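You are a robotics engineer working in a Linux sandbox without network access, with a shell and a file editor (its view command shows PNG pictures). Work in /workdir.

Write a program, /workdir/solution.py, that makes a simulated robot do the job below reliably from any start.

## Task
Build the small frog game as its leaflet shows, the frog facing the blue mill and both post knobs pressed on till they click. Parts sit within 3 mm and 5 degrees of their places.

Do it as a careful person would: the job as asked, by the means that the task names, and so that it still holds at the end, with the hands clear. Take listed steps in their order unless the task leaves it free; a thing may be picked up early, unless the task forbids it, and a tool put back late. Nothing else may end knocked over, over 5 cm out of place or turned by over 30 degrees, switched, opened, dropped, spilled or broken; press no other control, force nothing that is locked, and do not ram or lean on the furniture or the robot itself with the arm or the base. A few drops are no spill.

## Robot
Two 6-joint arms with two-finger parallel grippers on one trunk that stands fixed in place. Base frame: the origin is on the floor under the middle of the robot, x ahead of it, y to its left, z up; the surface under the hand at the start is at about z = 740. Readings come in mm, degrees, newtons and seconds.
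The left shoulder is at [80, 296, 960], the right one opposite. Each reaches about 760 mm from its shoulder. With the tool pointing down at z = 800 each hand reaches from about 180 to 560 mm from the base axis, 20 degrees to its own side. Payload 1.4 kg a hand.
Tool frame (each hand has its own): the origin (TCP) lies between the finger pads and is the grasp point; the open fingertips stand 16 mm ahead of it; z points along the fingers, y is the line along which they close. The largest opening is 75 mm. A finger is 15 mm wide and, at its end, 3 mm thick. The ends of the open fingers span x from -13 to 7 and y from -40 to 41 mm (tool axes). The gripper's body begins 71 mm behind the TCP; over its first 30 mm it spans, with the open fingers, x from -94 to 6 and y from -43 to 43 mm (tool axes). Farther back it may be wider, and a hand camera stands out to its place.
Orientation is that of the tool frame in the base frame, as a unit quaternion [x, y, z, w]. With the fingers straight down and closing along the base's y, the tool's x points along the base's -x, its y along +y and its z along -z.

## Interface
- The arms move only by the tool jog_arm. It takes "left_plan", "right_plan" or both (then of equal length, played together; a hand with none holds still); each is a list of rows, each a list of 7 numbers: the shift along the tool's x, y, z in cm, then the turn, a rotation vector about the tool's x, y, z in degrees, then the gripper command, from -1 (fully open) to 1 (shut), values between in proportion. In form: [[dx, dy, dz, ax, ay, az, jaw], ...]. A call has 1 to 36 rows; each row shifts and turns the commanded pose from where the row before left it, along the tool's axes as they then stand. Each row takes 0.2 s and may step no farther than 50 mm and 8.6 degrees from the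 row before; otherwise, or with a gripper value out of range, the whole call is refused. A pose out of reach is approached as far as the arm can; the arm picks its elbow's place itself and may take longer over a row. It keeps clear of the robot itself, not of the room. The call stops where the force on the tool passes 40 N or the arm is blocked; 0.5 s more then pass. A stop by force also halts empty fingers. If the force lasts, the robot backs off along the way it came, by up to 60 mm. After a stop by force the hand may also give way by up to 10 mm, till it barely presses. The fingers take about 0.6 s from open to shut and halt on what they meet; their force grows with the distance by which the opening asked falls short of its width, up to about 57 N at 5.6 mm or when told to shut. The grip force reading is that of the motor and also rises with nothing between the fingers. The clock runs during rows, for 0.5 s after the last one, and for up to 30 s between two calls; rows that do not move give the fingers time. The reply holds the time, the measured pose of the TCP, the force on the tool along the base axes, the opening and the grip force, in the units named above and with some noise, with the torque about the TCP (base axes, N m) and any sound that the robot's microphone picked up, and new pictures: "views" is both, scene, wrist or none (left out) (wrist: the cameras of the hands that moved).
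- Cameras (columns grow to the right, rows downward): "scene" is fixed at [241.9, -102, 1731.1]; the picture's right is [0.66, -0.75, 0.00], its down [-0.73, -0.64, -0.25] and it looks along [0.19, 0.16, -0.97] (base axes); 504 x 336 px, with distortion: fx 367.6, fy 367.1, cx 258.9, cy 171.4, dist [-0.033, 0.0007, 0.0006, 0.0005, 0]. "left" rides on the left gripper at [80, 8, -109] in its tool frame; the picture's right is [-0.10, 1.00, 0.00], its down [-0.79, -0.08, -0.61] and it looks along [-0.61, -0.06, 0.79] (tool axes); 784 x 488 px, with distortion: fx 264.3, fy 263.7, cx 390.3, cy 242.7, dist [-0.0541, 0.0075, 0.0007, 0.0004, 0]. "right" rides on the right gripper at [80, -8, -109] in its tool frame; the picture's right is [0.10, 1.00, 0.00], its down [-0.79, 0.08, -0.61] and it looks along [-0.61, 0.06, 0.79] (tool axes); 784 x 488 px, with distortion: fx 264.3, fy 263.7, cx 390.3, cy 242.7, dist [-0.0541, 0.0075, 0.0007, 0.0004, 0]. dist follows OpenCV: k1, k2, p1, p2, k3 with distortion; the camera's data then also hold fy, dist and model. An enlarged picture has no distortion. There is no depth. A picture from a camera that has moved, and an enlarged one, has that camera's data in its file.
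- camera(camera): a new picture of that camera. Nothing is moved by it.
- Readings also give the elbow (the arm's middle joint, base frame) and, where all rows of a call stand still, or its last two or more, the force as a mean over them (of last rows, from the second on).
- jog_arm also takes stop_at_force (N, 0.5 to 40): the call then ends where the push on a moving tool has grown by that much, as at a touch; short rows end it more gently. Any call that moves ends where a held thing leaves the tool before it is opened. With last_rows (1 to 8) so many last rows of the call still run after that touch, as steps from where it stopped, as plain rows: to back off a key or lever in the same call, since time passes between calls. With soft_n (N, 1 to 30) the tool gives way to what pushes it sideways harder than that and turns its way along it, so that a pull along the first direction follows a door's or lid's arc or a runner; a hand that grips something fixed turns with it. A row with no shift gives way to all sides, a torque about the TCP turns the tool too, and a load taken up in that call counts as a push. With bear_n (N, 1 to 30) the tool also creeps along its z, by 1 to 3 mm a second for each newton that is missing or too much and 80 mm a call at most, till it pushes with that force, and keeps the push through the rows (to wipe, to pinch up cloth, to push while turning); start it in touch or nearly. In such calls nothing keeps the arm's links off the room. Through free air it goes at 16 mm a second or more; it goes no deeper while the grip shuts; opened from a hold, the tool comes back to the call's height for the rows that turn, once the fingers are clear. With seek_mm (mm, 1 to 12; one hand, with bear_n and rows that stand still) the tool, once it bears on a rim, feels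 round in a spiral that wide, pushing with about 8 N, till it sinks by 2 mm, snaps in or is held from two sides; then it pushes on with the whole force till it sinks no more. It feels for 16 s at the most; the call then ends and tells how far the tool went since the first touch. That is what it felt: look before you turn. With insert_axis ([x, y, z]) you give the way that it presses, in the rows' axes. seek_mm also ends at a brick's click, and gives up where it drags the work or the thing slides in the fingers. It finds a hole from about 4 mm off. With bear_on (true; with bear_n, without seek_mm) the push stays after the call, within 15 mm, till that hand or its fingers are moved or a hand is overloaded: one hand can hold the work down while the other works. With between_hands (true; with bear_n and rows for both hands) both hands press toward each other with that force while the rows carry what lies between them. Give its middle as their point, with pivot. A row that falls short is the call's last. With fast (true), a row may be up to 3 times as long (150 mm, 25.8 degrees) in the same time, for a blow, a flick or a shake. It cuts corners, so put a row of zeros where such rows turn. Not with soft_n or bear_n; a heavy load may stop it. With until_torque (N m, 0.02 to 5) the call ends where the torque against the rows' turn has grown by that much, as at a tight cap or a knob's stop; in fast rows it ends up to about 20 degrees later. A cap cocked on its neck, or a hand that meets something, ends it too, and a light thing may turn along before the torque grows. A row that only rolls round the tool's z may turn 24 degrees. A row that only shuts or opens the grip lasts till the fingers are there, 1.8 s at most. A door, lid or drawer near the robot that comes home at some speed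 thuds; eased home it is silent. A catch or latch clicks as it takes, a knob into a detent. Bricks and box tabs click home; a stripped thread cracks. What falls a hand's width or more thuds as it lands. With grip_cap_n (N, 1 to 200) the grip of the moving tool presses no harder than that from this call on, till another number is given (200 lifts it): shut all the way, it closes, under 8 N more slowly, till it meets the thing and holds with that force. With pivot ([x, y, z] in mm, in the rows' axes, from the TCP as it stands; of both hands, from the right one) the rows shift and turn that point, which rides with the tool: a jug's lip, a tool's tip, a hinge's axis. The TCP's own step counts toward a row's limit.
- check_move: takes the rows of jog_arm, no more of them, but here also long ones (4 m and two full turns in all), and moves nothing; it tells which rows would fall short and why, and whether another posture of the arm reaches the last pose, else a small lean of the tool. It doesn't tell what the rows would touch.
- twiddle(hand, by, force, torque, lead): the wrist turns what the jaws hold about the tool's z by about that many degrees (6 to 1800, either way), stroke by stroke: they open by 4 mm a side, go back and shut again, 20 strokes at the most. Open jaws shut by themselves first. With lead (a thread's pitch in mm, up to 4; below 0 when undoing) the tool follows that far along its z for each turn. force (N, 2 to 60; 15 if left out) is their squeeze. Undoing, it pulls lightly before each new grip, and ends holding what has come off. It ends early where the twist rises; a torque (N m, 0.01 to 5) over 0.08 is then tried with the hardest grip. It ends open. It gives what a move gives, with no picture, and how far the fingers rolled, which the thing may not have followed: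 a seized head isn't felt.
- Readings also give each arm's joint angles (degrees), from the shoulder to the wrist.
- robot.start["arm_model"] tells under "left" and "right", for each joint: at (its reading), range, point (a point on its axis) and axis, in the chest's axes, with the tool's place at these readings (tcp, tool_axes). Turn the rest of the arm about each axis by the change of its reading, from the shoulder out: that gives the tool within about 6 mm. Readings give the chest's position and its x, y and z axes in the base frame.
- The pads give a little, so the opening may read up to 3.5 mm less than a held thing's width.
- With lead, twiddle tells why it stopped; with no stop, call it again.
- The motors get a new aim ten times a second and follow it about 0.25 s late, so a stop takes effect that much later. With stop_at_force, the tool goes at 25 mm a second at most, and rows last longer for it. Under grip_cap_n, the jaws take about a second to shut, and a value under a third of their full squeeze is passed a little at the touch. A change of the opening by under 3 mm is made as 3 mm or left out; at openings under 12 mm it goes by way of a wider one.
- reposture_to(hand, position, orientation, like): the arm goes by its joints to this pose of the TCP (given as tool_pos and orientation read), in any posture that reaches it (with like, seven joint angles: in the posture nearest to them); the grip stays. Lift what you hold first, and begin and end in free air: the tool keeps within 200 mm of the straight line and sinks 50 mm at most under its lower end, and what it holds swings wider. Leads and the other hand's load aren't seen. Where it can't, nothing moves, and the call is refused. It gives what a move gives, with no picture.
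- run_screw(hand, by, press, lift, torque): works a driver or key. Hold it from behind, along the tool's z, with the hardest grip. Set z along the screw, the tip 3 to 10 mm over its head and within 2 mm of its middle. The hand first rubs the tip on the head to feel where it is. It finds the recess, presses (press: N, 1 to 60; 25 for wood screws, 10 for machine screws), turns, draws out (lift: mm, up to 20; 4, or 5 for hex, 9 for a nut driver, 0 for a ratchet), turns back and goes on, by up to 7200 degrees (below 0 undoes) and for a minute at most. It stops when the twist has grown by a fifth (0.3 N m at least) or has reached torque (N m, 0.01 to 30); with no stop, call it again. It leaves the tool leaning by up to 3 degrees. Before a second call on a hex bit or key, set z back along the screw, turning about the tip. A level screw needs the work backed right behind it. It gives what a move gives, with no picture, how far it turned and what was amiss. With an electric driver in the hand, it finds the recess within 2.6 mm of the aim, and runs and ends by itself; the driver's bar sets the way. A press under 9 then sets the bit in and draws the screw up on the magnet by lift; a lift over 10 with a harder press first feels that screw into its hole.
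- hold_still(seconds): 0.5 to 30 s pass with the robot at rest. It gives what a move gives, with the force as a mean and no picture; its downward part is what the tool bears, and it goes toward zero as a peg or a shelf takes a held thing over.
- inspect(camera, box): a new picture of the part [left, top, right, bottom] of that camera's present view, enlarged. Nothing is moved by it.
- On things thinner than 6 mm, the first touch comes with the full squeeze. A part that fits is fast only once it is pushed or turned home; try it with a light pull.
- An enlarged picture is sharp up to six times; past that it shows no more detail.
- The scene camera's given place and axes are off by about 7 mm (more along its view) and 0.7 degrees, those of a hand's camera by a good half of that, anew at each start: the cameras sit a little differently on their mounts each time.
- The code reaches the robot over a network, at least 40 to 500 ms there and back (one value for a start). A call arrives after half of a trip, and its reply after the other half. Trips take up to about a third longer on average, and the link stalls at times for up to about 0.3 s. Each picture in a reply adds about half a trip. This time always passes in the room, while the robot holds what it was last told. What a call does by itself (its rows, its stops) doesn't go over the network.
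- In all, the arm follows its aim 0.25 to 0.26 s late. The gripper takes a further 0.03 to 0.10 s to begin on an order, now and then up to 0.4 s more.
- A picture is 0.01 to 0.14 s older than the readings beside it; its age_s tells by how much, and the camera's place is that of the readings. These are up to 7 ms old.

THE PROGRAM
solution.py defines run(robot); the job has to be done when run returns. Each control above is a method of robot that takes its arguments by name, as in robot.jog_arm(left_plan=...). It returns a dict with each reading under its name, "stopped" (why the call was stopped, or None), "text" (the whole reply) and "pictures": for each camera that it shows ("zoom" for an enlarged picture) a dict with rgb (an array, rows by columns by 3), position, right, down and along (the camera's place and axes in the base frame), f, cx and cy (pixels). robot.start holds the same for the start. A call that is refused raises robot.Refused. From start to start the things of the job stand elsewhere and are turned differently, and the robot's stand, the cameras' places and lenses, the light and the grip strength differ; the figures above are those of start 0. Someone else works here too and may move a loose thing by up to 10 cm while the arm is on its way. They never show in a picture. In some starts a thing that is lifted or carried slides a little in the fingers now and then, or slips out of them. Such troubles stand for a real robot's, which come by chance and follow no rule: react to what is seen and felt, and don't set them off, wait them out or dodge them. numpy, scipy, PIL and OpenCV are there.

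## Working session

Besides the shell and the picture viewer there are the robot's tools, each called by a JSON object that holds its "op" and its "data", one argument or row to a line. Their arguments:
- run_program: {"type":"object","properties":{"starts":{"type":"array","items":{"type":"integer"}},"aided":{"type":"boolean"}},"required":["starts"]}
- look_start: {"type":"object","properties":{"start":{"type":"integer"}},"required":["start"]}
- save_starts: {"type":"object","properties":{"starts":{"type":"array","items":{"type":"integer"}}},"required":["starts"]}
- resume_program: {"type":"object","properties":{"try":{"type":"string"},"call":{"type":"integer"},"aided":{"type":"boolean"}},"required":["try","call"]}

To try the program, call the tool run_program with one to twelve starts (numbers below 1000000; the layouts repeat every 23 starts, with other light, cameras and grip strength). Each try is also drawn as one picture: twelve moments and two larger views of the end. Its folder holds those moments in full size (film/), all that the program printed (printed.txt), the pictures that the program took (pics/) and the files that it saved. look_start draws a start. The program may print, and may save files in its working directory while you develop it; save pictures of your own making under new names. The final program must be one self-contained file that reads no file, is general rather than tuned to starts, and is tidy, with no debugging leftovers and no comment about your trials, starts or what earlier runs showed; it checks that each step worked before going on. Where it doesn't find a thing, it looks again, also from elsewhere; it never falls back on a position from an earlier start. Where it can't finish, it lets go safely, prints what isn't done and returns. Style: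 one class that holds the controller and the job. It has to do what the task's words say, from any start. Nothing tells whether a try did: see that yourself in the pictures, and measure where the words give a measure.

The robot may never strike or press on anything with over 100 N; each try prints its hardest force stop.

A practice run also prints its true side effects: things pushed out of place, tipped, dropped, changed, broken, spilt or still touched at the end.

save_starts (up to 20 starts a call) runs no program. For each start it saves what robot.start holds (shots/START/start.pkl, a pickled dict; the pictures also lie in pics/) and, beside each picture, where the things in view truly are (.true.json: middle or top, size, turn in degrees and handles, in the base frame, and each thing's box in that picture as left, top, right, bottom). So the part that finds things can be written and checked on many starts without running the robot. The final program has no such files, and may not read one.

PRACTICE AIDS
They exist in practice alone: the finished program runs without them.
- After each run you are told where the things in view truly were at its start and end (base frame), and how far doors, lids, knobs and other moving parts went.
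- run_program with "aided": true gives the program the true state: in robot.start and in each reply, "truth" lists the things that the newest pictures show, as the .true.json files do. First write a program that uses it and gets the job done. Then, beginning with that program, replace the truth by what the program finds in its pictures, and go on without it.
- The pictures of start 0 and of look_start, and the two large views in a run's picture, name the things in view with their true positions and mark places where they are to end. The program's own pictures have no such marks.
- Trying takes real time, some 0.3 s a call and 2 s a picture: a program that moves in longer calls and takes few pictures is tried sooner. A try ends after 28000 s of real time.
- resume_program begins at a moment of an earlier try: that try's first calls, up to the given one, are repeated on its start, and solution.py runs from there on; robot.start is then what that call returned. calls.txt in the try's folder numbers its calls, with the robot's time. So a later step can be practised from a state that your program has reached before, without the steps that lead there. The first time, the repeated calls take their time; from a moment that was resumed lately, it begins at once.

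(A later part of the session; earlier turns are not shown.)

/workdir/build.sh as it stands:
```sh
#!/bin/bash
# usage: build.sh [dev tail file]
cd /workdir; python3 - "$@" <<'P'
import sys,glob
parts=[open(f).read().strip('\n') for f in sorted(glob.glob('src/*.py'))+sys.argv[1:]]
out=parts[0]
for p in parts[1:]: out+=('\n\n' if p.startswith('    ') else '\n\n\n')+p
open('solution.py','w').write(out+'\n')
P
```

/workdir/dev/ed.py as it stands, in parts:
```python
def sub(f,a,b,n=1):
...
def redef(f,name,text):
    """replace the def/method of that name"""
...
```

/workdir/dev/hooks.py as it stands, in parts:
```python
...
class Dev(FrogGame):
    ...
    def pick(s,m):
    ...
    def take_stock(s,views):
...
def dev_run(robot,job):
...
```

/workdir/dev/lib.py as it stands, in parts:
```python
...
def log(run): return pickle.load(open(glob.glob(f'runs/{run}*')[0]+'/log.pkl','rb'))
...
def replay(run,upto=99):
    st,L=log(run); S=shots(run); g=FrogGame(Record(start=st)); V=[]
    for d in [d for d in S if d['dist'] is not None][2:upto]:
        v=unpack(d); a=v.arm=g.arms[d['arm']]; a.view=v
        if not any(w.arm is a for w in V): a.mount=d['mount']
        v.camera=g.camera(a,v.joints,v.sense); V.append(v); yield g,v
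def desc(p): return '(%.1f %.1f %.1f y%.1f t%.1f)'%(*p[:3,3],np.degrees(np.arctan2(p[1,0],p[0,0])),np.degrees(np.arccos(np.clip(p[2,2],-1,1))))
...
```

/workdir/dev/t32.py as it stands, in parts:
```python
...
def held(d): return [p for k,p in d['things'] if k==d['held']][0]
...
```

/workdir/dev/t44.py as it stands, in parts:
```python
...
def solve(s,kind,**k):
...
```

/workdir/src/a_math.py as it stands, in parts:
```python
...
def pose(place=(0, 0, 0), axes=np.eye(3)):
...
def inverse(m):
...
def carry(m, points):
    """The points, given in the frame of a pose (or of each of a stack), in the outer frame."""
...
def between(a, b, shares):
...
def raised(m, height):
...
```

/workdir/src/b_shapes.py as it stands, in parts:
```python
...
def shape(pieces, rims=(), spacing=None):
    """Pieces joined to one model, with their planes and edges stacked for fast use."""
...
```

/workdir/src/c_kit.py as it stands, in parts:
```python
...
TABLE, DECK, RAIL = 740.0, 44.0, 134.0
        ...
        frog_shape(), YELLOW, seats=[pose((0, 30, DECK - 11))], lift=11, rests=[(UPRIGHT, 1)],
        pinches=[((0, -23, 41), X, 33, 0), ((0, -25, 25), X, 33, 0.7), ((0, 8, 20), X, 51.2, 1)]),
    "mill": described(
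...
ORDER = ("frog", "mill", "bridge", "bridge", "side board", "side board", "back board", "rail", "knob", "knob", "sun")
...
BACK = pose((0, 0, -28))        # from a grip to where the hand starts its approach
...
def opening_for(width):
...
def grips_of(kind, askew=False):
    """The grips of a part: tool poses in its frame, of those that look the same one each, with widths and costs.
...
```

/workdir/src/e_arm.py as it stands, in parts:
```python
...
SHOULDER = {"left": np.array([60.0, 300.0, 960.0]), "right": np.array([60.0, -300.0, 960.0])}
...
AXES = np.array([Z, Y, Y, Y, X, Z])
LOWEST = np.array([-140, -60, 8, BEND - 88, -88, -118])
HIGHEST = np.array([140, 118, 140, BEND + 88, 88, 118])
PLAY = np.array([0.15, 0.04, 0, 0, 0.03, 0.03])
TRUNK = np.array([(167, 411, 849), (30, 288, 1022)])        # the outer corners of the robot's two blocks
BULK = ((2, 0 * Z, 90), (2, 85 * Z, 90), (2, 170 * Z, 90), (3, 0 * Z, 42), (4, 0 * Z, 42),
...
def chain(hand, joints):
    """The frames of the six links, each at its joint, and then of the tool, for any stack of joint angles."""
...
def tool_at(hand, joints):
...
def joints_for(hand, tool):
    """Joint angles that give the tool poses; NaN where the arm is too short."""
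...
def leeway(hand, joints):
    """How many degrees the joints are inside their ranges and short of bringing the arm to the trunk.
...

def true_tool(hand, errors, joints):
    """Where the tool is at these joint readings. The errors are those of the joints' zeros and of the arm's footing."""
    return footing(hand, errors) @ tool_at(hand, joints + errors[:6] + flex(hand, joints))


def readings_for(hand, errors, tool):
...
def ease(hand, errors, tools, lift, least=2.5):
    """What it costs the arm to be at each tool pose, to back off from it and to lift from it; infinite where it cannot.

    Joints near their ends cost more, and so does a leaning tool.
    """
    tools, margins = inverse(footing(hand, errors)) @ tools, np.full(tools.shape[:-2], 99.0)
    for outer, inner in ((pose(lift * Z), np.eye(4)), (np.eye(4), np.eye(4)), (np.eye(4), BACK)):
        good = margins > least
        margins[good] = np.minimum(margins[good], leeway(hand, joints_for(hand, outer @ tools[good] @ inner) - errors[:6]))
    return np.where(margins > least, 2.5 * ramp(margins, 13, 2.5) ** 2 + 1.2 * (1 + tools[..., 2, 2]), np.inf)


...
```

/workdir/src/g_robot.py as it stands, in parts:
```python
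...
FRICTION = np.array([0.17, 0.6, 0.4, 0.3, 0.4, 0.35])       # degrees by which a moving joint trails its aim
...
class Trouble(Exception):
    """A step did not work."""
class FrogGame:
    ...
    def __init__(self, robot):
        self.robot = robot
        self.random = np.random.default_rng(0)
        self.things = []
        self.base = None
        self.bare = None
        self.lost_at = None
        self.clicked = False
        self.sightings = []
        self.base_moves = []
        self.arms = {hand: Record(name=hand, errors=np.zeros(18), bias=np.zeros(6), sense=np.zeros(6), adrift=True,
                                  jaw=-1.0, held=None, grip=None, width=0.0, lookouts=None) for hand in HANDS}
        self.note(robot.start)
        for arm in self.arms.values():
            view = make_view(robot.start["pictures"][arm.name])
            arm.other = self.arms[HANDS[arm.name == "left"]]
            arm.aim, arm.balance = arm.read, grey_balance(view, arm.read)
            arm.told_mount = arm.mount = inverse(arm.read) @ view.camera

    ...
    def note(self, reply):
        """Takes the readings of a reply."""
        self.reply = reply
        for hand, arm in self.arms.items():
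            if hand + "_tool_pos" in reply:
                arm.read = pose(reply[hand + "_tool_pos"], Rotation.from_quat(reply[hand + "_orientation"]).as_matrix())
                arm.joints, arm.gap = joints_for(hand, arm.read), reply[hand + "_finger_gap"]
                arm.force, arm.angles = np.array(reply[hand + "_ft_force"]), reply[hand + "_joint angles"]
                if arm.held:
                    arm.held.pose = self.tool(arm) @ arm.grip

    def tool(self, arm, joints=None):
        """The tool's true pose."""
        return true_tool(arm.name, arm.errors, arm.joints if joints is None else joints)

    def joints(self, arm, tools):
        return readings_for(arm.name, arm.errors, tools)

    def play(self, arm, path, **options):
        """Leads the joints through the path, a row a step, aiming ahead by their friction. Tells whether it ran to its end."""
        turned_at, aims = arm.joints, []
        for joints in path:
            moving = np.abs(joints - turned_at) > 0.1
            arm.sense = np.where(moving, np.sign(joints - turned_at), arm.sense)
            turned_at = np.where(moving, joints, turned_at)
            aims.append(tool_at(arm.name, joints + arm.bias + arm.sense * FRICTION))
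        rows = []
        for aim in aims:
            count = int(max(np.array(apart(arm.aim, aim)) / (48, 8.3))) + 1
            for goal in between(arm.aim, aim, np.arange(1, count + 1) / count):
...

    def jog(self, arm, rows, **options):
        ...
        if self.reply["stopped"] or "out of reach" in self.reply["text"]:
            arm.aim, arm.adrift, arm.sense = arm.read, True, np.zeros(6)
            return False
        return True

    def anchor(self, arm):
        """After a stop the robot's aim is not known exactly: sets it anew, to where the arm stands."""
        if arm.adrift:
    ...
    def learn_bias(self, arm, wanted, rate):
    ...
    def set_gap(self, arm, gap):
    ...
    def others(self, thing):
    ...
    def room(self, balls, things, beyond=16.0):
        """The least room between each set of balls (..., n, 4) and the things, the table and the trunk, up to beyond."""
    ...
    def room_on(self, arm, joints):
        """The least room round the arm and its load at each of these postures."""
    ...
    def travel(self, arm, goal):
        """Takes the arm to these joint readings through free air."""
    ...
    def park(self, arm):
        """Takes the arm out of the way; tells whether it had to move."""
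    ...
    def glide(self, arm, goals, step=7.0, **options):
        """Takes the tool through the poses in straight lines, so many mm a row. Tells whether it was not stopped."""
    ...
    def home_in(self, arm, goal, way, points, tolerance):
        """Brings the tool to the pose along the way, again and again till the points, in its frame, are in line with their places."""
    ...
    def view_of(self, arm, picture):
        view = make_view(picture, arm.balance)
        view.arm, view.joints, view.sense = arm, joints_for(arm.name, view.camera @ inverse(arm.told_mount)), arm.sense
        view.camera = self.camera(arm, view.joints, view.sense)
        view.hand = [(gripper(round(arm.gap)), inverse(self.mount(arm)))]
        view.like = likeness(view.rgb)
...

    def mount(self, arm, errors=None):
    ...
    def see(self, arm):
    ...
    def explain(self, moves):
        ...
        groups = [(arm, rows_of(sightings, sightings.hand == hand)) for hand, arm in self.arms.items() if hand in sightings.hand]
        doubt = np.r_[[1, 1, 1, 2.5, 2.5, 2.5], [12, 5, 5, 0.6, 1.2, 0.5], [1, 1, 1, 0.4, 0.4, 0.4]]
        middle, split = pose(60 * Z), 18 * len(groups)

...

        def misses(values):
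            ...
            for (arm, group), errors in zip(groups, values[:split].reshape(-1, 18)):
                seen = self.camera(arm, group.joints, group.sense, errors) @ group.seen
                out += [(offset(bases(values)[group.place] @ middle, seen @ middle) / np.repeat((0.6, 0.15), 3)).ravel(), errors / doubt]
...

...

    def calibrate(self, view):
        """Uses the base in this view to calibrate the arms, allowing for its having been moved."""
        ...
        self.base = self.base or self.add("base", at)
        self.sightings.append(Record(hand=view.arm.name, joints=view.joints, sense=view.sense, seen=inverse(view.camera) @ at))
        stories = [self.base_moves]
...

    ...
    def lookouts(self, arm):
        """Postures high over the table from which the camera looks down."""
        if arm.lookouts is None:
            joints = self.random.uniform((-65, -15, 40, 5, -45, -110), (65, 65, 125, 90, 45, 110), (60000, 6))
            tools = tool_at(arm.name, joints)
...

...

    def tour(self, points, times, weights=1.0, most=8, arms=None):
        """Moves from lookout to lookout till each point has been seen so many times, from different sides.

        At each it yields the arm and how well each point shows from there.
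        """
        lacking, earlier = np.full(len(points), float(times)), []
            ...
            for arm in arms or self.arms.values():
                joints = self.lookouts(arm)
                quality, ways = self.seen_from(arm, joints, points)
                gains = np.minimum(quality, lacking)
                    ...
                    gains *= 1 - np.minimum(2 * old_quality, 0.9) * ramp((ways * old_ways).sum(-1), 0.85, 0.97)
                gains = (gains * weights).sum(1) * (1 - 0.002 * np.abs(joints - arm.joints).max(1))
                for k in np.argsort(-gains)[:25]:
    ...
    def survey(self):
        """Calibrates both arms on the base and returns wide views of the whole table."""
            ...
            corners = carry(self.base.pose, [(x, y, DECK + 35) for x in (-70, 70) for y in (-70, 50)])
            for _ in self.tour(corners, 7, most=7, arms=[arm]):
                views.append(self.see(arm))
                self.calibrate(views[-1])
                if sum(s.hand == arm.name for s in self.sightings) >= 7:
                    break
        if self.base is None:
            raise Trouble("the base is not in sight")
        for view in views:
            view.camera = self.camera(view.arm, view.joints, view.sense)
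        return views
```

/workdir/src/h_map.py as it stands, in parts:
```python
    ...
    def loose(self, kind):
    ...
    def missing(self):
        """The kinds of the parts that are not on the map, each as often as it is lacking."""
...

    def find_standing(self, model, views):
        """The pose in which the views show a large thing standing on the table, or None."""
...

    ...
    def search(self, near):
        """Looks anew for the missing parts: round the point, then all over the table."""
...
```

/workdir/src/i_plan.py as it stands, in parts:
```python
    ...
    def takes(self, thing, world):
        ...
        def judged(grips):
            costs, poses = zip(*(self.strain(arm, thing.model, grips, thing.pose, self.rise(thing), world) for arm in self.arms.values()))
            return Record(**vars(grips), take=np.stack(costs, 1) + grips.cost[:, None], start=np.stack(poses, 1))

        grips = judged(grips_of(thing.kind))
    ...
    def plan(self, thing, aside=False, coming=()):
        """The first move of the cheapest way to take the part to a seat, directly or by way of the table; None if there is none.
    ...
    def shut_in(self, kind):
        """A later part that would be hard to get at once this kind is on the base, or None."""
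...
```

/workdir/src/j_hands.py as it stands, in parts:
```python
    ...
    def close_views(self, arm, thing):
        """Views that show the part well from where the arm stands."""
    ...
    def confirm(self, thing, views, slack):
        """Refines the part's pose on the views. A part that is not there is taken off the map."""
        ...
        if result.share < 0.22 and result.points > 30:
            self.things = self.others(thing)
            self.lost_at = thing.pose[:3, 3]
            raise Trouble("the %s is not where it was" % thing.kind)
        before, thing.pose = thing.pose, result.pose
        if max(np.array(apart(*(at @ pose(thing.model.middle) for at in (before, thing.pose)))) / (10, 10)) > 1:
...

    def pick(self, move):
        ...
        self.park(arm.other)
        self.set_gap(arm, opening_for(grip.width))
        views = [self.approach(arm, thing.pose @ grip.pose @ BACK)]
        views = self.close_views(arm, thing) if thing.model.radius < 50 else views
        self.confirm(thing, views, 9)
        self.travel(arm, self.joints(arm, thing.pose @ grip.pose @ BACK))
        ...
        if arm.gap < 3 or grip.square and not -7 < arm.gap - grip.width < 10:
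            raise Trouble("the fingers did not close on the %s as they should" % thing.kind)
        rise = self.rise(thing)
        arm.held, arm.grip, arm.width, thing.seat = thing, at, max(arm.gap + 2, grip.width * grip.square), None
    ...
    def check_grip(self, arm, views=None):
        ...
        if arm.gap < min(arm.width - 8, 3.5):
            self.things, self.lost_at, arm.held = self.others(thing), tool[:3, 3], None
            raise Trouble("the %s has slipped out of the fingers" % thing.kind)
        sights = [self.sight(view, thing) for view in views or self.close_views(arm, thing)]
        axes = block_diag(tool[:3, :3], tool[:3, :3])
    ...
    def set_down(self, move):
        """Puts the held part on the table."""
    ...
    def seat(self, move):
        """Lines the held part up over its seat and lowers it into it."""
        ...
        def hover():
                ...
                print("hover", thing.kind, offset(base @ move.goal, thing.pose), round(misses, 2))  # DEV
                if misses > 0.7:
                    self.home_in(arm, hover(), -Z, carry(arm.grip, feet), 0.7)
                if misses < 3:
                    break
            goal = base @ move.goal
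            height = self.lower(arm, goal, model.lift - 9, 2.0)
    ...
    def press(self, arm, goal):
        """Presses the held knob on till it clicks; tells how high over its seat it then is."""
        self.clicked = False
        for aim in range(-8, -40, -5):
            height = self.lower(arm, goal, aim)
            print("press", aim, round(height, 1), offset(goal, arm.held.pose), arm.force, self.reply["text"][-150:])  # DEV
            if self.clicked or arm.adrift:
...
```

```bash
cd /workdir; python3 - <<'P'
exec(open('/workdir/dev/ed.py').read())
redef('e','flex','''
def slip(hand, errors, joints):
    """By how much the joints' true angles exceed their readings.

    The errors are those of the joints' zeros and of the arm's footing. The links also give under their own weight.
    """
    frames = np.stack(chain(hand, joints), -3)
    axes, origins = (frames[..., :6, :3, :3] @ AXES[..., None])[..., 0], frames[..., :3, 3]
    torques = sum(np.cross(carry(frames[..., link, :, :], middle)[..., None, :] - origins[..., :6, :], -Z * newtons / 1000)
                  * (np.arange(6) <= link)[:, None] for link, middle, newtons in WEIGHTS)
    slopes = np.concatenate([np.radians(np.cross(axes, origins[..., 6:, :] - origins[..., :6, :])), axes], -1)
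    shift = errors[6:9] + np.radians(np.cross(errors[9:12], origins[..., 6, :] - SHOULDER[hand]))
    twist = np.concatenate(np.broadcast_arrays(shift, errors[9:12]), -1)
    footing = np.linalg.solve(np.swapaxes(slopes, -1, -2), twist[..., None])[..., 0]
    footing *= MOST_SLIP / np.maximum(np.abs(footing).max(-1), MOST_SLIP)[..., None]
    return errors[:6] + footing + (torques * axes).sum(-1) * GIVE
''')
redef('e','footing','')
redef('e','true_tool','''
def true_tool(hand, errors, joints):
    """Where the tool is at these joint readings."""
    return tool_at(hand, joints + slip(hand, errors, joints))
''')
redef('e','readings_for','''
def readings_for(hand, errors, tool, rounds=4):
    """The joint readings at which the tool truly has these poses."""
    true = joints_for(hand, tool)
    readings = true - errors[:6]
    near = ((readings > LOWEST - MOST_SLIP) & (readings < HIGHEST + MOST_SLIP)).all(-1)
    for _ in range(rounds):
        readings[near] = true[near] - slip(hand, errors, readings[near])
    return readings
''')
sub('e','''    tools, margins = inverse(footing(hand, errors)) @ tools, np.full(tools.shape[:-2], 99.0)
''','''    margins = np.full(tools.shape[:-2], 99.0)
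''')
sub('e','leeway(hand, joints_for(hand, outer @ tools[good] @ inner) - errors[:6])','leeway(hand, readings_for(hand, errors, outer @ tools[good] @ inner, 1))')
sub('e','''PLAY = np.array([0.15, 0.04, 0, 0, 0.03, 0.03])
''','''PLAY = np.array([0.15, 0.04, 0, 0, 0.05, 0.03])       # degrees by which a link trails its motor
GIVE = np.array([0, 0.05, 0.1, 0.3, 0.8, 0.3])        # degrees for each N m
WEIGHTS = ((1, (0, 0, 150), 11.8), (2, (0, 0, 140), 8.8), (3, (0, 0, 50), 3.9), (5, (10, 0, 50), 9.8))     # link, where, N
MOST_SLIP = 8.0     # degrees of a joint that an error of the arm's footing can amount to
''')
sub('g','''                arm.read = pose(reply[hand + "_tool_pos"], Rotation.from_quat(reply[hand + "_orientation"]).as_matrix())
                arm.joints, arm.gap = joints_for(hand, arm.read), reply[hand + "_finger_gap"]
                arm.force, arm.angles = np.array(reply[hand + "_ft_force"]), reply[hand + "_joint angles"]
                if arm.held:
                    arm.held.pose = self.tool(arm) @ arm.grip

    def tool(self, arm, joints=None):
        """The tool's true pose."""
        return true_tool(arm.name, arm.errors, arm.joints if joints is None else joints)
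''','''                arm.gap, arm.force, arm.angles = (reply[hand + name] for name in ("_finger_gap", "_ft_force", "_joint angles"))
                self.follow(arm, pose(reply[hand + "_tool_pos"], Rotation.from_quat(reply[hand + "_orientation"]).as_matrix()))

    def follow(self, arm, read):
        """Takes a reading of the tool's pose."""
        arm.read, arm.joints = read, joints_for(arm.name, read) - arm.sense * PLAY
        if arm.held:
            arm.held.pose = self.tool(arm) @ arm.grip

    def tool(self, arm, joints=None):
        """The tool's true pose."""
        return true_tool(arm.name, arm.errors, arm.joints if joints is None else joints)
''')
sub('g','arm.sense * FRICTION','arm.sense * (FRICTION + PLAY)')
sub('g','''        view.arm, view.joints, view.sense = arm, joints_for(arm.name, view.camera @ inverse(arm.told_mount)), arm.sense
        view.camera = self.camera(arm, view.joints, view.sense)
''','''        self.follow(arm, view.camera @ inverse(arm.told_mount))
        view.arm, view.joints, view.camera = arm, arm.joints, self.camera(arm, arm.joints)
''')
redef('g','camera','''
    def camera(self, arm, joints, errors=None):
        """The camera's true pose."""
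        errors = arm.errors if errors is None else errors
        return true_tool(arm.name, errors, joints) @ self.mount(arm, errors)
''')
sub('g','self.camera(arm, group.joints, group.sense, errors)','self.camera(arm, group.joints, errors)')
sub('g','joints=view.joints, sense=view.sense, ','joints=view.joints, ')
sub('g','self.camera(view.arm, view.joints, view.sense)','self.camera(view.arm, view.joints)')
sub('g','[[1, 1, 1, 2.5, 2.5, 2.5], [12, 5, 5, 0.6, 1.2, 0.5]','[[1.3, 1, 1, 2.5, 2.5, 2.5], [12, 7, 5, 0.6, 1.2, 1.0]')
sub('g','''(-65, -15, 40, 5, -45, -110), (65, 65, 125, 90, 45, 110), (60000, 6))''','''(-65, -15, 16, 5, -45, -110), (65, 72, 125, 96, 45, 110), (90000, 6))''')
sub('g','[:1500]','[:2500]')
sub('g','def tour(self, points, times, weights=1.0, most=8, arms=None):','def tour(self, points, times, most=8, arms=None, elbow=180):')
sub('g','''        At each it yields the arm and how well each point shows from there.
''','''        At each it yields the arm and how well each point shows from there. The elbow is bent by so many degrees at most.
''')
sub('g','''                joints = self.lookouts(arm)
''','''                joints = self.lookouts(arm)[self.lookouts(arm)[:, 2] < elbow]
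''')
sub('g','(gains * weights).sum(1)','gains.sum(1)')
sub('g','''            for _ in self.tour(corners, 7, most=7, arms=[arm]):
                views.append(self.see(arm))
                self.calibrate(views[-1])
                if sum(s.hand == arm.name for s in self.sightings) >= 7:
                    break
''','''            for count, elbow in ((6, 180), (8, 28)):
                lacking = max(count - sum(s.hand == arm.name for s in self.sightings), 2)
                for _ in self.tour(corners, lacking, lacking, [arm], elbow):
                    views.append(self.see(arm))
                    self.calibrate(views[-1])
''')
sub('j','''                if misses > 0.7:
                    self.home_in(arm, hover(), -Z, carry(arm.grip, feet), 0.7)
                if misses < 3:
                    break
''','''                if misses < 0.9:
                    break
                self.home_in(arm, hover(), -Z, carry(arm.grip, feet), 0.7)
''')
P
sed -i 's/v.camera=g.camera(a,v.joints,v.sense)/v.camera=g.camera(a,v.joints)/' dev/lib.py
cat > dev/t37.py <<'P'
exec(open('/workdir/dev/lib.py').read())
e=np.r_[1.2,0.4,-0.3,4.9,0.2,5.5,20.,-4.9,-4.5,-0.2,-1.,-0.9,np.zeros(6)]
for j3 in (12,16,25,35,45,70):
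    q=np.array([4,50,j3,60,20,40.]); T=true_tool('right',e,q); print(slip('right',e,q),readings_for('right',e,T)-q,readings_for('right',e,T[None],1)-q)
print(readings_for('right',e,pose((2000,0,0))), ease('right',e,pose(np.array([(2000,0,0.)])),30))
P
python3 dev/t37.py; ./build.sh dev/hooks.py dev/e5.py
```

```text
[ 0.79  5.04 -7.77  8.84  0.06  5.33] [-0.  0. -0. -0. -0. -0.] [[-0.26  0.1   0.01 -0.31 -0.06 -0.1 ]]
[ 0.67  5.08 -7.76  8.69  0.04  5.28] [-0.  0. -0. -0. -0. -0.] [[-0.25  0.09  0.01 -0.3  -0.06 -0.1 ]]
[ 0.43  5.12 -7.75  8.41  0.02  5.16] [-0.  0. -0. -0. -0. -0.] [[-0.25  0.08  0.01 -0.28 -0.04 -0.12]]
[ 0.17  5.11 -7.76  8.16  0.03  5.02] [-0.  0. -0. -0.  0. -0.] [[-0.25  0.06  0.   -0.27 -0.03 -0.13]]
[-0.07  5.03 -7.78  7.97  0.09  4.88] [-0.  0. -0. -0.  0. -0.] [[-0.26  0.05 -0.   -0.26 -0.01 -0.15]]
[-0.54  4.23 -7.14  7.49  0.38  4.62] [ 0.  0. -0.  0.  0.  0.] [[-0.12 -0.34  0.75 -0.48  0.04 -0.12]]
[  7.79    nan    nan    nan  -0.2  -14.49] [inf]
```

{"op": "run_program", "data": {
  "starts": [1]
}}

```text
start 1: the program ran to its end; ended at 212 s after 91 calls; force stops 0; side effects: none; picture: runs/026_start1/film.png
truly, at the start (base frame, mm): small frog game base middle [455.0, -80.0, 818.0], turned -90.0 degrees; brass frog middle [308.0, -13.0, 777.0], turned -76.0 degrees; blue mill middle [510.0, -351.0, 753.0], turned 38.0 degrees; yellow bridge middle [431.0, -336.0, 760.0], turned -166.0 degrees; sloping side board middle [457.0, 72.0, 785.0], turned 9.0 degrees; yellow bridge middle [647.0, -306.0, 760.0], turned 126.0 degrees; sloping side board middle [451.0, 109.0, 785.0], turned 9.0 degrees; lettered back board middle [445.0, 147.0, 794.0], turned 9.0 degrees; top rail middle [316.0, -44.0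, 746.0], turned -83.0 degrees; yellow sun middle [371.0, -356.0, 766.0], turned -135.0 degrees; post knob middle [504.0, 253.0, 753.0], turned 42.0 degrees; post knob middle [595.0, 32.0, 753.0], turned 137.0 degrees; brass follower middle [340.0, 500.0, 745.0], turned -90.0 degrees; peg holder middle [415.0, -260.0, 752.0], turned -90.0 degrees; piston wing nut middle [430.0, 470.0, 751.0], turned -90.0 degrees; piston spacer middle [340.0, 600.0, 752.0], turned -90.0 degrees
truly, at the end (base frame, mm): small frog game base middle [455.0, -80.0, 818.0], turned -90.0 degrees; brass frog middle [286.0, -91.0, 767.0], turned -13.0 degrees; blue mill middle [510.0, -351.0, 753.0], turned 38.0 degrees; yellow bridge middle [431.0, -336.0, 760.0], turned -166.0 degrees; sloping side board middle [457.0, 72.0, 785.0], turned 9.0 degrees; yellow bridge middle [647.0, -306.0, 760.0], turned 126.0 degrees; sloping side board middle [451.0, 109.0, 785.0], turned 9.0 degrees; lettered back board middle [445.0, 147.0, 794.0], turned 9.0 degrees; top rail middle [319.0, -43.0, 746.0], turned -82.0 degrees; yellow sun middle [371.0, -356.0, 766.0], turned -135.0 degrees; post knob middle [504.0, 253.0, 753.0], turned 42.0 degrees; board holder middle [451.0, 109.0, 754.0], turned 9.0 degrees; peg holder middle [415.0, -260.0, 752.0], turned -90.0 degrees; brass follower middle [340.0, 500.0, 745.0], turned -90.0 degrees; piston wing nut middle [430.0, 470.0, 751.0], turned -90.0 degrees; piston spacer middle [340.0, 600.0, 752.0], turned -90.0 degrees
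survey 20 18 29 [] 111.4
spot sun 1.12 [ 371. -360.  767.]
spot knob 0.94 [599.  28. 751.]
spot bridge 0.92 [ 648. -312.  759.]
spot bridge 0.82 [ 431. -341.  759.]
spot mill 0.78 [ 511. -356.  751.]
spot frog 0.61 [310. -16. 778.]
spot knob 0.11 [650. 132. 756.]
spot knob 0.68 [509. 251. 750.]
spot knob 0.03 [669. -23. 797.]
stock base(457 -84 818 y-90 t0) side board(460 68 784 y9 t0) side board(454 106 784 y9 t0) back board(448 144 794 y9 t0) board holder(454 106 754 y9 t0) rail(317 -47 746 y97 t0) peg holder(415 -264 752 y-90 t0) sun(371 -360 766 y44 t0) knob(599 28 753 y106 t0) bridge(648 -312 760 y-55 t0) bridge(431 -341 760 y-167 t0) mill(511 -356 753 y-142 t180) frog(310 -16 778 y-76 t0) knob(509 251 753 y-2 t0) missing []
== call 77 t=169 cpu=79 PICK frog right w33 d4 sq1 c0.0 tilt 0 from (316 -14 752 y-76 t0) to 0
confirm frog 0.47 587 [ 0.1  0.4  0.2  0.1 -0.4  0.1]
confirm frog 0.46 1198 [-0.3  0.3 -0.3 -0.  -0.   0. ]
gripped frog 33.0 37.4 1.7
  in hand 0.42 578 [-0.3 -0.9 -0.7  0.4  0.2  0.2]
EXC Trouble('the right arm was stopped on its way') [('seat', 1806), ('approach', 1677), ('travel', 1178)]
end call 91 t=212 cpu=84
```

```bash
cd /workdir; python3 - <<'P'
exec(open('/workdir/dev/lib.py').read())
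st,L=log('026')
for k in range(84,91):
    n,a,r,_=L[k]; print(k+1,n,len(a.get('right_plan',[])),{x:r.get(x) for x in('clock','right_finger_gap','right_finger_force','right_ft_force','right_tool_pos','stopped')})
print(L[90][2]['text'][:700])
P
ls runs/026*/film
```

```text
85 jog_arm 4 {'clock': 202.9, 'right_finger_gap': 48.1, 'right_finger_force': 0.0, 'right_ft_force': [0.1, -1.2, 0.7], 'right_tool_pos': [284.6, 3.0, 816.4], 'stopped': None}
86 jog_arm 3 {'clock': 204.2, 'right_finger_gap': 48.1, 'right_finger_force': 0.1, 'right_ft_force': [-1.7, -2.2, 0.7], 'right_tool_pos': [282.7, 3.0, 800.5], 'stopped': None}
87 jog_arm 1 {'clock': 205.0, 'right_finger_gap': 48.1, 'right_finger_force': 0.1, 'right_ft_force': [2.0, 2.3, -0.1], 'right_tool_pos': [285.2, 3.1, 800.8], 'stopped': None}
88 jog_arm 2 {'clock': 206.3, 'right_finger_gap': 37.4, 'right_finger_force': 53.9, 'right_ft_force': [2.8, 3.8, -0.7], 'right_tool_pos': [285.6, 2.9, 800.9], 'stopped': None}
89 jog_arm 5 {'clock': 207.9, 'right_finger_gap': 37.4, 'right_finger_force': 54.2, 'right_ft_force': [0.6, -0.9, -2.5], 'right_tool_pos': [284.1, 1.0, 827.8], 'stopped': None}
90 inspect 0 {'clock': None, 'right_finger_gap': None, 'right_finger_force': None, 'right_ft_force': None, 'right_tool_pos': None, 'stopped': None}
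91 jog_arm 10 {'clock': 211.7, 'right_finger_gap': 0.0, 'right_finger_force': 41.4, 'right_ft_force': [0.2, 0.8, 0.3], 'right_tool_pos': [357.8, -15.8, 880.2], 'stopped': 'stopped in row 5 (right hand): the held thing left the tool; the commanded pose is now the measured one'}
clock: 211.7
left_tool_pos: [278.8, 346.5, 984.3]
left_orientation: [-0.105, 0.988, 0.01, 0.108]
left_ft_force: [0.0, -0.8, 0.3]
left_moment: [0.0, 0.01, 0.03]
left_finger_gap: 75.0
left_finger_force: 0.1
left_joint angles: [-12.1, -12.5, 0.0, 113.8, 66.2, 89.9, 0.1]
left_elbow: [24.2, 292.1, 1218.0]
right_tool_pos: [357.8, -15.8, 880.2]
right_orientation: [-0.119, 0.992, 0.034, 0.038]
right_ft_force: [0.2, 0.8, 0.3]
right_moment: [-0.01, -0.01, 0.01]
right_finger_gap: 0.0
right_finger_force: 41.4
right_joint angles: [40.6, 36.9, 0.0, 77.9, 59.4, 89.3, 26.9]
right_elbow: [195.1, -183.8, 1171.0]
right joints allow a turn about the tool's z of: [90.0, -150.0]
chest position: [-0.1, 0.1, 960.1]
00_0s.png
01_11s.png
02_30s.png
03_43s.png
04_57s.png
05_70s.png
06_94s.png
07_111s.png
08_130s.png
09_161s.png
10_192s.png
11_212s.png
```

View /workdir/runs/026_start1/film.png

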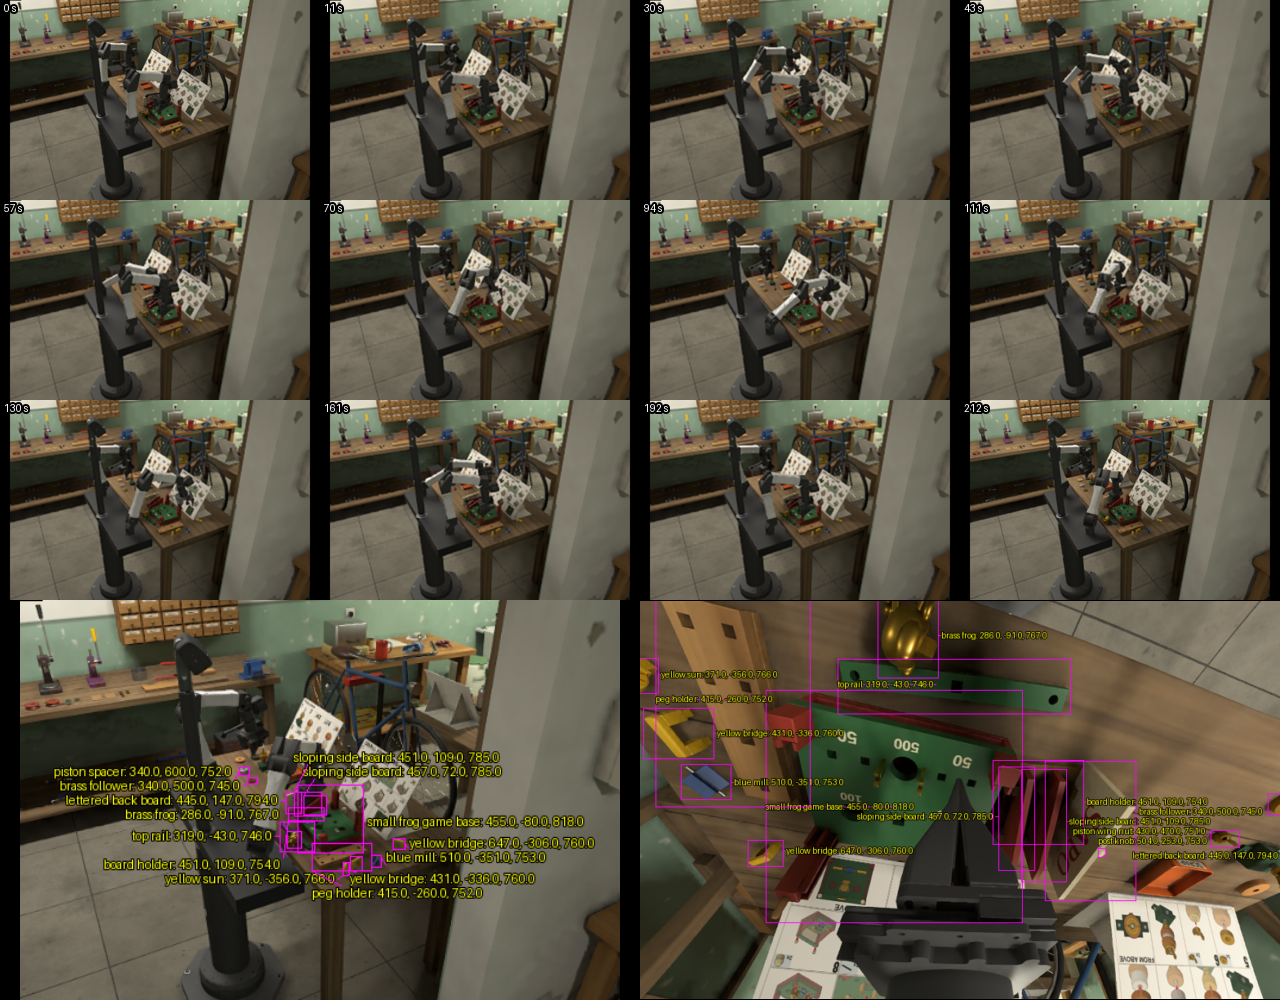

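```bash
cd /workdir; cat > dev/e9.py <<'P'
RESUME=("018_start6",61)
def job(g):
    a=g.arms['right']; th=g.loose('frog')[0]; g.park(a.other); g.set_gap(a,70)
    def T(y,z): return th.pose@pose((0,y,z+15.5),np.c_[Y,X,-Z])
    if leeway(a.name,g.joints(a,T(0,30)))<3:
        def T(y,z): return th.pose@pose((0,y,z+15.5),np.c_[-Y,-X,-Z])
    print('tool x in frog',(inverse(th.pose)@T(0,0))[:3,0])
    g.travel(a,g.joints(a,T(0,70))); g.see(a); g.confirm(th,g.close_views(a,th),9)
    for y in (-34,-27,-20,-10,0,10,20):
        row=[]
        for z in (44,38,31,24,17):
            g.glide(a,[T(y,z)]); g.learn_bias(a,g.joints(a,T(y,z)),0.6); g.glide(a,[T(y,z)]); a.jaw=1.0; g.jog(a,[[0,0,0,0,0,0,1.0]]*2,grip_cap_n=10)
            row.append((*carry(inverse(th.pose)@g.tool(a),(0,0,15.5))[1:].round(),a.gap)); g.set_gap(a,70)
        g.glide(a,[T(y,60)]); print(np.array(row).ravel()); g.confirm(th,g.close_views(a,th),9)
def run(robot): dev_run(robot,job)
P
./build.sh dev/hooks.py dev/e9.py
```

```text
(no output)
```

{"op": "resume_program", "data": {
  "try": "018_start6",
  "call": 61
}}

```text
start 6: the program ran to its end; ended at 258 s after 95 calls; force stops 0; side effects: none; picture: runs/027_start6/film.png
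truly, at the start (base frame, mm): small frog game base middle [446.0, 58.0, 818.0], turned -94.0 degrees; brass frog middle [310.0, -201.0, 764.0], turned 63.0 degrees; blue mill middle [389.0, -223.0, 753.0], turned 103.0 degrees; yellow bridge middle [275.0, -47.0, 760.0], turned -55.0 degrees; sloping side board middle [526.0, 272.0, 785.0], turned -25.0 degrees; yellow bridge middle [456.0, -166.0, 760.0], turned 30.0 degrees; sloping side board middle [541.0, 307.0, 785.0], turned -25.0 degrees; lettered back board middle [557.0, 341.0, 794.0], turned -25.0 degrees; top rail middle [312.0, 70.0, 746.0], turned -90.0 degrees; yellow sun middle [603.0, 81.0, 766.0], turned -132.0 degrees; post knob middle [289.0, 306.0, 753.0], turned 91.0 degrees; post knob middle [342.0, 290.0, 753.0], turned 65.0 degrees; peg holder middle [415.0, -110.0, 752.0], turned -90.0 degrees; board holder middle [541.0, 307.0, 754.0], turned -25.0 degrees
truly, at the end (base frame, mm): small frog game base middle [446.0, 58.0, 818.0], turned -94.0 degrees; brass frog middle [319.0, -203.0, 759.0], turned 66.0 degrees; blue mill middle [389.0, -223.0, 753.0], turned 103.0 degrees; yellow bridge middle [275.0, -47.0, 760.0], turned -55.0 degrees; sloping side board middle [526.0, 272.0, 785.0], turned -25.0 degrees; yellow bridge middle [456.0, -166.0, 760.0], turned 30.0 degrees; sloping side board middle [541.0, 307.0, 785.0], turned -25.0 degrees; lettered back board middle [557.0, 341.0, 794.0], turned -25.0 degrees; top rail middle [312.0, 70.0, 746.0], turned -90.0 degrees; yellow sun middle [603.0, 81.0, 766.0], turned -132.0 degrees; post knob middle [289.0, 306.0, 753.0], turned 91.0 degrees; post knob middle [342.0, 290.0, 753.0], turned 65.0 degrees; peg holder middle [415.0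, -110.0, 752.0], turned -90.0 degrees; board holder middle [541.0, 307.0, 754.0], turned -25.0 degrees
tool x in frog [-0.  1. -0.]
confirm frog 0.47 431 [ 1.9 -0.8  0.9  0.7  0.3  0.2]
[-33.   45.   31.7 -33.   36.   31.7 -37.   31.   31.7 -31.   22.   32.  -34.   16.   31.7]
confirm frog 0.47 437 [-0.8 -0.9  0.  -0.1  0.2  0.2]
[-25.   42.   32.  -26.   36.   32.  -27.   32.   32.  -30.   24.   32.3 -28.   17.   32.3]
confirm frog 0.49 433 [-0.9 -0.   0.1 -0.2  0.1  5.1]
[-21.   44.   31.7 -20.   37.   37.6 -21.   33.   38.  -22.   27.   38.  -20.   16.   38. ]
confirm frog 0.45 460 [-0.8  0.5 -0.1  0.3  0.1 -1. ]
[-11.   47.    0.3 -18.   44.    0.3  -7.   31.   46.9  -9.   22.   50.5 -11.   17.   49.8]
confirm frog 0.16 457 [ 2.4  1.1  0.7 -0.3  0.1 -1.1]
EXC Trouble('the frog is not where it was') [('confirm', 1700)]
end call 156 t=257 cpu=4
```

```bash
cd /workdir; python3 - <<'P'
exec(open('/workdir/dev/ed.py').read())
sub('c','((0, -23, 41), X, 33, 0), ((0, -25, 25), X, 33, 0.7), ((0, 8, 20), X, 51.2, 1)','((0, -15, 37), X, 38.5, 0), ((0, -4, 38), X, 38.5, 0.4), ((0, 8, 20), X, 51.2, 1)')
sub('g','''            arm.aim, arm.adrift, arm.sense = arm.read, True, np.zeros(6)
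            return False
        return True
''','''            arm.aim, arm.adrift, arm.sense = arm.read, True, np.zeros(6)
            if arm.held and "left the tool" in self.reply["text"]:
                self.lose(arm.held, "has slipped out of the fingers")
            return False
        return True
''')
sub('g','''        self.clicked = False
''','''        self.clicked = False
        self.setbacks = 0
        self.pulled = False
''')
sub('g','''        self.lost_at = None
''','''        self.lost_at = np.array([400.0, 0.0, TABLE])
''')
sub('h','''    def find_standing(self''','''    def lose(self, thing, how):
        """Takes a part off the map, to be looked for round its last place."""
        self.things, self.lost_at = self.others(thing), thing.pose[:3, 3]
        for arm in self.arms.values():
            arm.held = None if arm.held is thing else arm.held
        raise Trouble("the %s %s" % (thing.kind, how))

    def find_standing(self''')
sub('j','''            self.things = self.others(thing)
            self.lost_at = thing.pose[:3, 3]
            raise Trouble("the %s is not where it was" % thing.kind)
''','''            self.lose(thing, "is not where it was")
''')
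sub('j','''            self.things, self.lost_at, arm.held = self.others(thing), tool[:3, 3], None
            raise Trouble("the %s has slipped out of the fingers" % thing.kind)
''','''            self.lose(thing, "has slipped out of the fingers")
''')
sub('j','''            raise Trouble("the fingers did not close on the %s as they should" % thing.kind)
''','''            self.set_gap(arm, opening_for(grip.width))
            self.glide(arm, [goal @ BACK])
            self.lose(thing, "was not between the fingers as it should be")
''')
sub('i','''            return Record(**vars(grips), take=np.stack(costs, 1) + grips.cost[:, None], start=np.stack(poses, 1))
''','''            whim = self.random.uniform(0, min(self.setbacks, 3), (len(grips.cost), 2))
            return Record(**vars(grips), take=np.stack(costs, 1) + grips.cost[:, None] + whim, start=np.stack(poses, 1))
''')
open('/workdir/src/k_job.py','w').write('''    # ------------------------------------------------------------ the job

    def to_do(self):
        """The kinds of the parts that are not yet in their places, in the leaflet's order."""
        seated = [thing.kind for thing in self.things if thing.seat is not None]
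        return [kind for k, kind in enumerate(ORDER) if ORDER[:k + 1].count(kind) > seated.count(kind)]

    def put(self, thing, aside=False, coming=()):
        """Takes the held part to its seat, or else to the table."""
        move = self.plan(thing, aside, coming)
        if move is None:
            raise Trouble("there is nowhere to put the %s" % thing.kind)
        if move.seat is None:
            self.set_down(move)
        else:
            self.seat(move)

    def fetch(self, things, aside=False, coming=()):
        """Takes the easiest of these parts and puts it where it has to go next."""
        moves = [move for move in (self.plan(thing, aside, coming) for thing in things) if move]
        if not moves:
            raise Trouble("no hand can get at the %s" % things[0].kind)
        move = min(moves, key=lambda move: move.cost)
        self.pick(move)
        self.put(move.thing, aside, coming)

    def step(self):
        """Does the next thing that the job needs."""
        kind = self.to_do()[0]
        held = [arm.held for arm in self.arms.values() if arm.held]
        if held:
            self.put(held[0], held[0].kind != kind or self.setbacks > 1)
        elif self.missing():
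            self.search(self.lost_at)
            if self.missing():
                raise Trouble("not found: " + ", ".join(self.missing()))
        else:
            in_the_way = self.shut_in(kind) if self.setbacks < 3 else None
            self.fetch([in_the_way] if in_the_way else self.loose(kind), bool(in_the_way))

    def back_off(self):
        """Takes each hand that is close to something straight back or up, whichever gives it more room."""
        for arm in self.arms.values():
            tool = self.tool(arm)
            if self.room_on(arm, arm.joints[None])[0] < 8 or arm.adrift:
                goals = np.array([raised(tool, 25), raised(tool, 10)] + ([] if arm.held else [tool @ BACK, raised(tool @ BACK, 15)]))
                joints = self.joints(arm, goals)
                good = leeway(arm.name, joints) > -1
                if good.any():
                    halves = self.joints(arm, between(tool, goals[good], 0.4))
                    self.glide(arm, [goals[good][(self.room_on(arm, joints[good]) + 2 * self.room_on(arm, halves)).argmax()]])

    def build(self):
        """Builds the game, step by step; after a setback it tries again, in other ways."""
        self.take_stock(self.survey())
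        for _ in range(70):
            left = len(self.to_do())
            if not left or self.setbacks > 7:
                break
            try:
                if self.setbacks:
                    self.back_off()
                self.step()
            except (Trouble, self.robot.Refused) as trouble:
                print("Setback:", trouble)
                self.setbacks += 1
            if len(self.to_do()) < left:
                self.setbacks = 0
        for arm in self.arms.values():
            self.park(arm)
        print("Not done: " + ", ".join(self.to_do()) if self.to_do() else "The game is built.")
''')
P
cat > dev/e5.py <<'P'
RESUME=("026_start1",77)
def job(g):
    if g.resumed: g.survey=lambda:None; g.take_stock=lambda v:None
    g.build()
def run(robot): dev_run(robot,job)
P
./build.sh dev/hooks.py dev/e5.py; python3 - <<'P'
exec(open('/workdir/dev/lib.py').read())
G=grips_of('frog'); print(len(G.cost)); k=np.flatnonzero(G.pose[:,2,2]<-0.8)
for c in np.unique(G.cost[k]): print(c,[(int(G.depth[i]),int(G.width[i]),int(np.degrees(np.arcsin(G.pose[i,1,2]))),int(np.sign(G.pose[i,1,0]))) for i in k if G.cost[i]==c])
P
```

```text
559
0.0 [(4, 38, 0, 1), (4, 38, 0, -1), (4, 38, 8, 1), (4, 38, 8, -1), (4, 38, 16, 1), (4, 38, 16, -1), (4, 38, 24, 1), (4, 38, 24, -1), (4, 38, 32, 1), (4, 38, 32, -1), (4, 38, -32, 1), (4, 38, -32, -1), (4, 38, -24, 1), (4, 38, -24, -1), (4, 38, -15, 1), (4, 38, -15, -1), (4, 38, -8, 1), (4, 38, -8, -1)]
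0.3 [(9, 38, 0, 1), (9, 38, 0, -1), (9, 38, 8, 1), (9, 38, 8, -1), (9, 38, 16, 1), (9, 38, 16, -1), (9, 38, 24, 1), (9, 38, 24, -1), (9, 38, 32, 1), (9, 38, 32, -1), (9, 38, -32, 1), (9, 38, -32, -1), (9, 38, -24, 1), (9, 38, -24, -1), (9, 38, -15, 1), (9, 38, -15, -1), (9, 38, -8, 1), (9, 38, -8, -1)]
0.4 [(4, 38, -32, 1)]
0.7 [(9, 38, 0, 1), (9, 38, 0, -1), (9, 38, 8, 1), (9, 38, 8, -1), (9, 38, 16, 1), (9, 38, 16, -1), (9, 38, 24, 1), (9, 38, 24, -1), (9, 38, 32, 1), (9, 38, 32, -1), (9, 38, -32, 1), (9, 38, -32, -1), (9, 38, -24, 1), (9, 38, -24, -1), (9, 38, -15, 1), (9, 38, -15, -1), (9, 38, -8, 1), (9, 38, -8, -1)]
0.9 [(12, 38, 0, 1), (12, 38, 0, -1), (12, 38, 8, 1), (12, 38, 8, -1), (12, 38, 16, 1), (12, 38, 16, -1), (12, 38, 24, 1), (12, 38, 24, -1), (12, 38, 32, 1), (12, 38, 32, -1), (12, 38, -32, 1), (12, 38, -32, -1), (12, 38, -24, 1), (12, 38, -24, -1), (12, 38, -15, 1), (12, 38, -15, -1), (12, 38, -8, 1), (12, 38, -8, -1)]
1.0 [(4, 51, 0, 1), (4, 51, 0, -1), (4, 51, 8, 1), (4, 51, 8, -1), (4, 51, 16, 1), (4, 51, 16, -1), (4, 51, 24, 1), (4, 51, 24, -1), (4, 51, 32, 1), (4, 51, 32, -1), (4, 51, -32, 1), (4, 51, -32, -1), (4, 51, -24, 1), (4, 51, -24, -1), (4, 51, -15, 1), (4, 51, -15, -1), (4, 51, -8, 1), (4, 51, -8, -1)]
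1.3 [(12, 38, 0, 1), (12, 38, 0, -1), (12, 38, 8, 1), (12, 38, 8, -1), (12, 38, 16, 1), (12, 38, 16, -1), (12, 38, 24, 1), (12, 38, 24, -1), (12, 38, 32, 1), (12, 38, 32, -1), (12, 38, -32, 1), (12, 38, -32, -1), (12, 38, -24, 1), (12, 38, -24, -1), (12, 38, -15, 1), (12, 38, -15, -1), (12, 38, -8, 1), (12, 38, -8, -1), (9, 51, 0, 1), (9, 51, 0, -1), (9, 51, 8, 1), (9, 51, 8, -1), (9, 51, 16, 1), (9, 51, 16, -1), (9, 51, 24, 1), (9, 51, 24, -1), (9, 51, 32, 1), (9, 51, 32, -1), (9, 51, -32, 1), (9, 51, -32, -1), (9, 51, -24, 1), (9, 51, -24, -1), (9, 51, -15, 1), (9, 51, -15, -1), (9, 51, -8, 1), (9, 51, -8, -1)]
1.9 [(12, 51, 0, 1), (12, 51, 0, -1), (12, 51, 8, 1), (12, 51, 8, -1), (12, 51, 16, 1), (12, 51, 16, -1), (12, 51, 24, 1), (12, 51, 24, -1), (12, 51, 32, 1), (12, 51, 32, -1), (12, 51, -32, 1), (12, 51, -32, -1), (12, 51, -24, 1), (12, 51, -24, -1), (12, 51, -15, 1), (12, 51, -15, -1), (12, 51, -8, 1), (12, 51, -8, -1)]
```

{"op": "resume_program", "data": {
  "try": "026_start1",
  "call": 77
}}

```text
start 1: the program ran to its end; ended at 170 s after 2 calls; force stops 0; side effects: none; picture: runs/028_start1/film.png
truly, at the start (base frame, mm): small frog game base middle [455.0, -80.0, 818.0], turned -90.0 degrees; brass frog middle [308.0, -13.0, 777.0], turned -76.0 degrees; blue mill middle [510.0, -351.0, 753.0], turned 38.0 degrees; yellow bridge middle [431.0, -336.0, 760.0], turned -166.0 degrees; sloping side board middle [457.0, 72.0, 785.0], turned 9.0 degrees; yellow bridge middle [647.0, -306.0, 760.0], turned 126.0 degrees; sloping side board middle [451.0, 109.0, 785.0], turned 9.0 degrees; lettered back board middle [445.0, 147.0, 794.0], turned 9.0 degrees; top rail middle [316.0, -44.0, 746.0], turned -83.0 degrees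; yellow sun middle [371.0, -356.0, 766.0], turned -135.0 degrees; post knob middle [504.0, 253.0, 753.0], turned 42.0 degrees; post knob middle [595.0, 32.0, 753.0], turned 137.0 degrees; brass follower middle [340.0, 500.0, 745.0], turned -90.0 degrees; peg holder middle [415.0, -260.0, 752.0], turned -90.0 degrees; piston wing nut middle [430.0, 470.0, 751.0], turned -90.0 degrees; piston spacer middle [340.0, 600.0, 752.0], turned -90.0 degrees
truly, at the end (base frame, mm): small frog game base middle [455.0, -80.0, 818.0], turned -90.0 degrees; brass frog middle [308.0, -13.0, 777.0], turned -76.0 degrees; blue mill middle [510.0, -351.0, 753.0], turned 38.0 degrees; yellow bridge middle [431.0, -336.0, 760.0], turned -166.0 degrees; sloping side board middle [457.0, 72.0, 785.0], turned 9.0 degrees; yellow bridge middle [647.0, -306.0, 760.0], turned 126.0 degrees; sloping side board middle [451.0, 109.0, 785.0], turned 9.0 degrees; lettered back board middle [445.0, 147.0, 794.0], turned 9.0 degrees; top rail middle [316.0, -44.0, 746.0], turned -83.0 degrees; yellow sun middle [371.0, -356.0, 766.0], turned -135.0 degrees; post knob middle [504.0, 253.0, 753.0], turned 42.0 degrees; post knob middle [595.0, 32.0, 753.0], turned 137.0 degrees; board holder middle [451.0, 109.0, 754.0], turned 9.0 degrees; peg holder middle [415.0, -260.0, 752.0], turned -90.0 degrees; frog game leaflet middle [730.0, -33.0, 873.0], turned -90.0 degrees; scrap tray middle [550.0, 470.0, 753.0], turned -90.0 degrees
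EXC AttributeError("Can't get local object 'job.<locals>.<lambda>'") [('build', 1968), ('step', 1944), ('fetch', 1929), ('pick', 2009), ('save', 2001)]
end call 79 t=0 cpu=19
```

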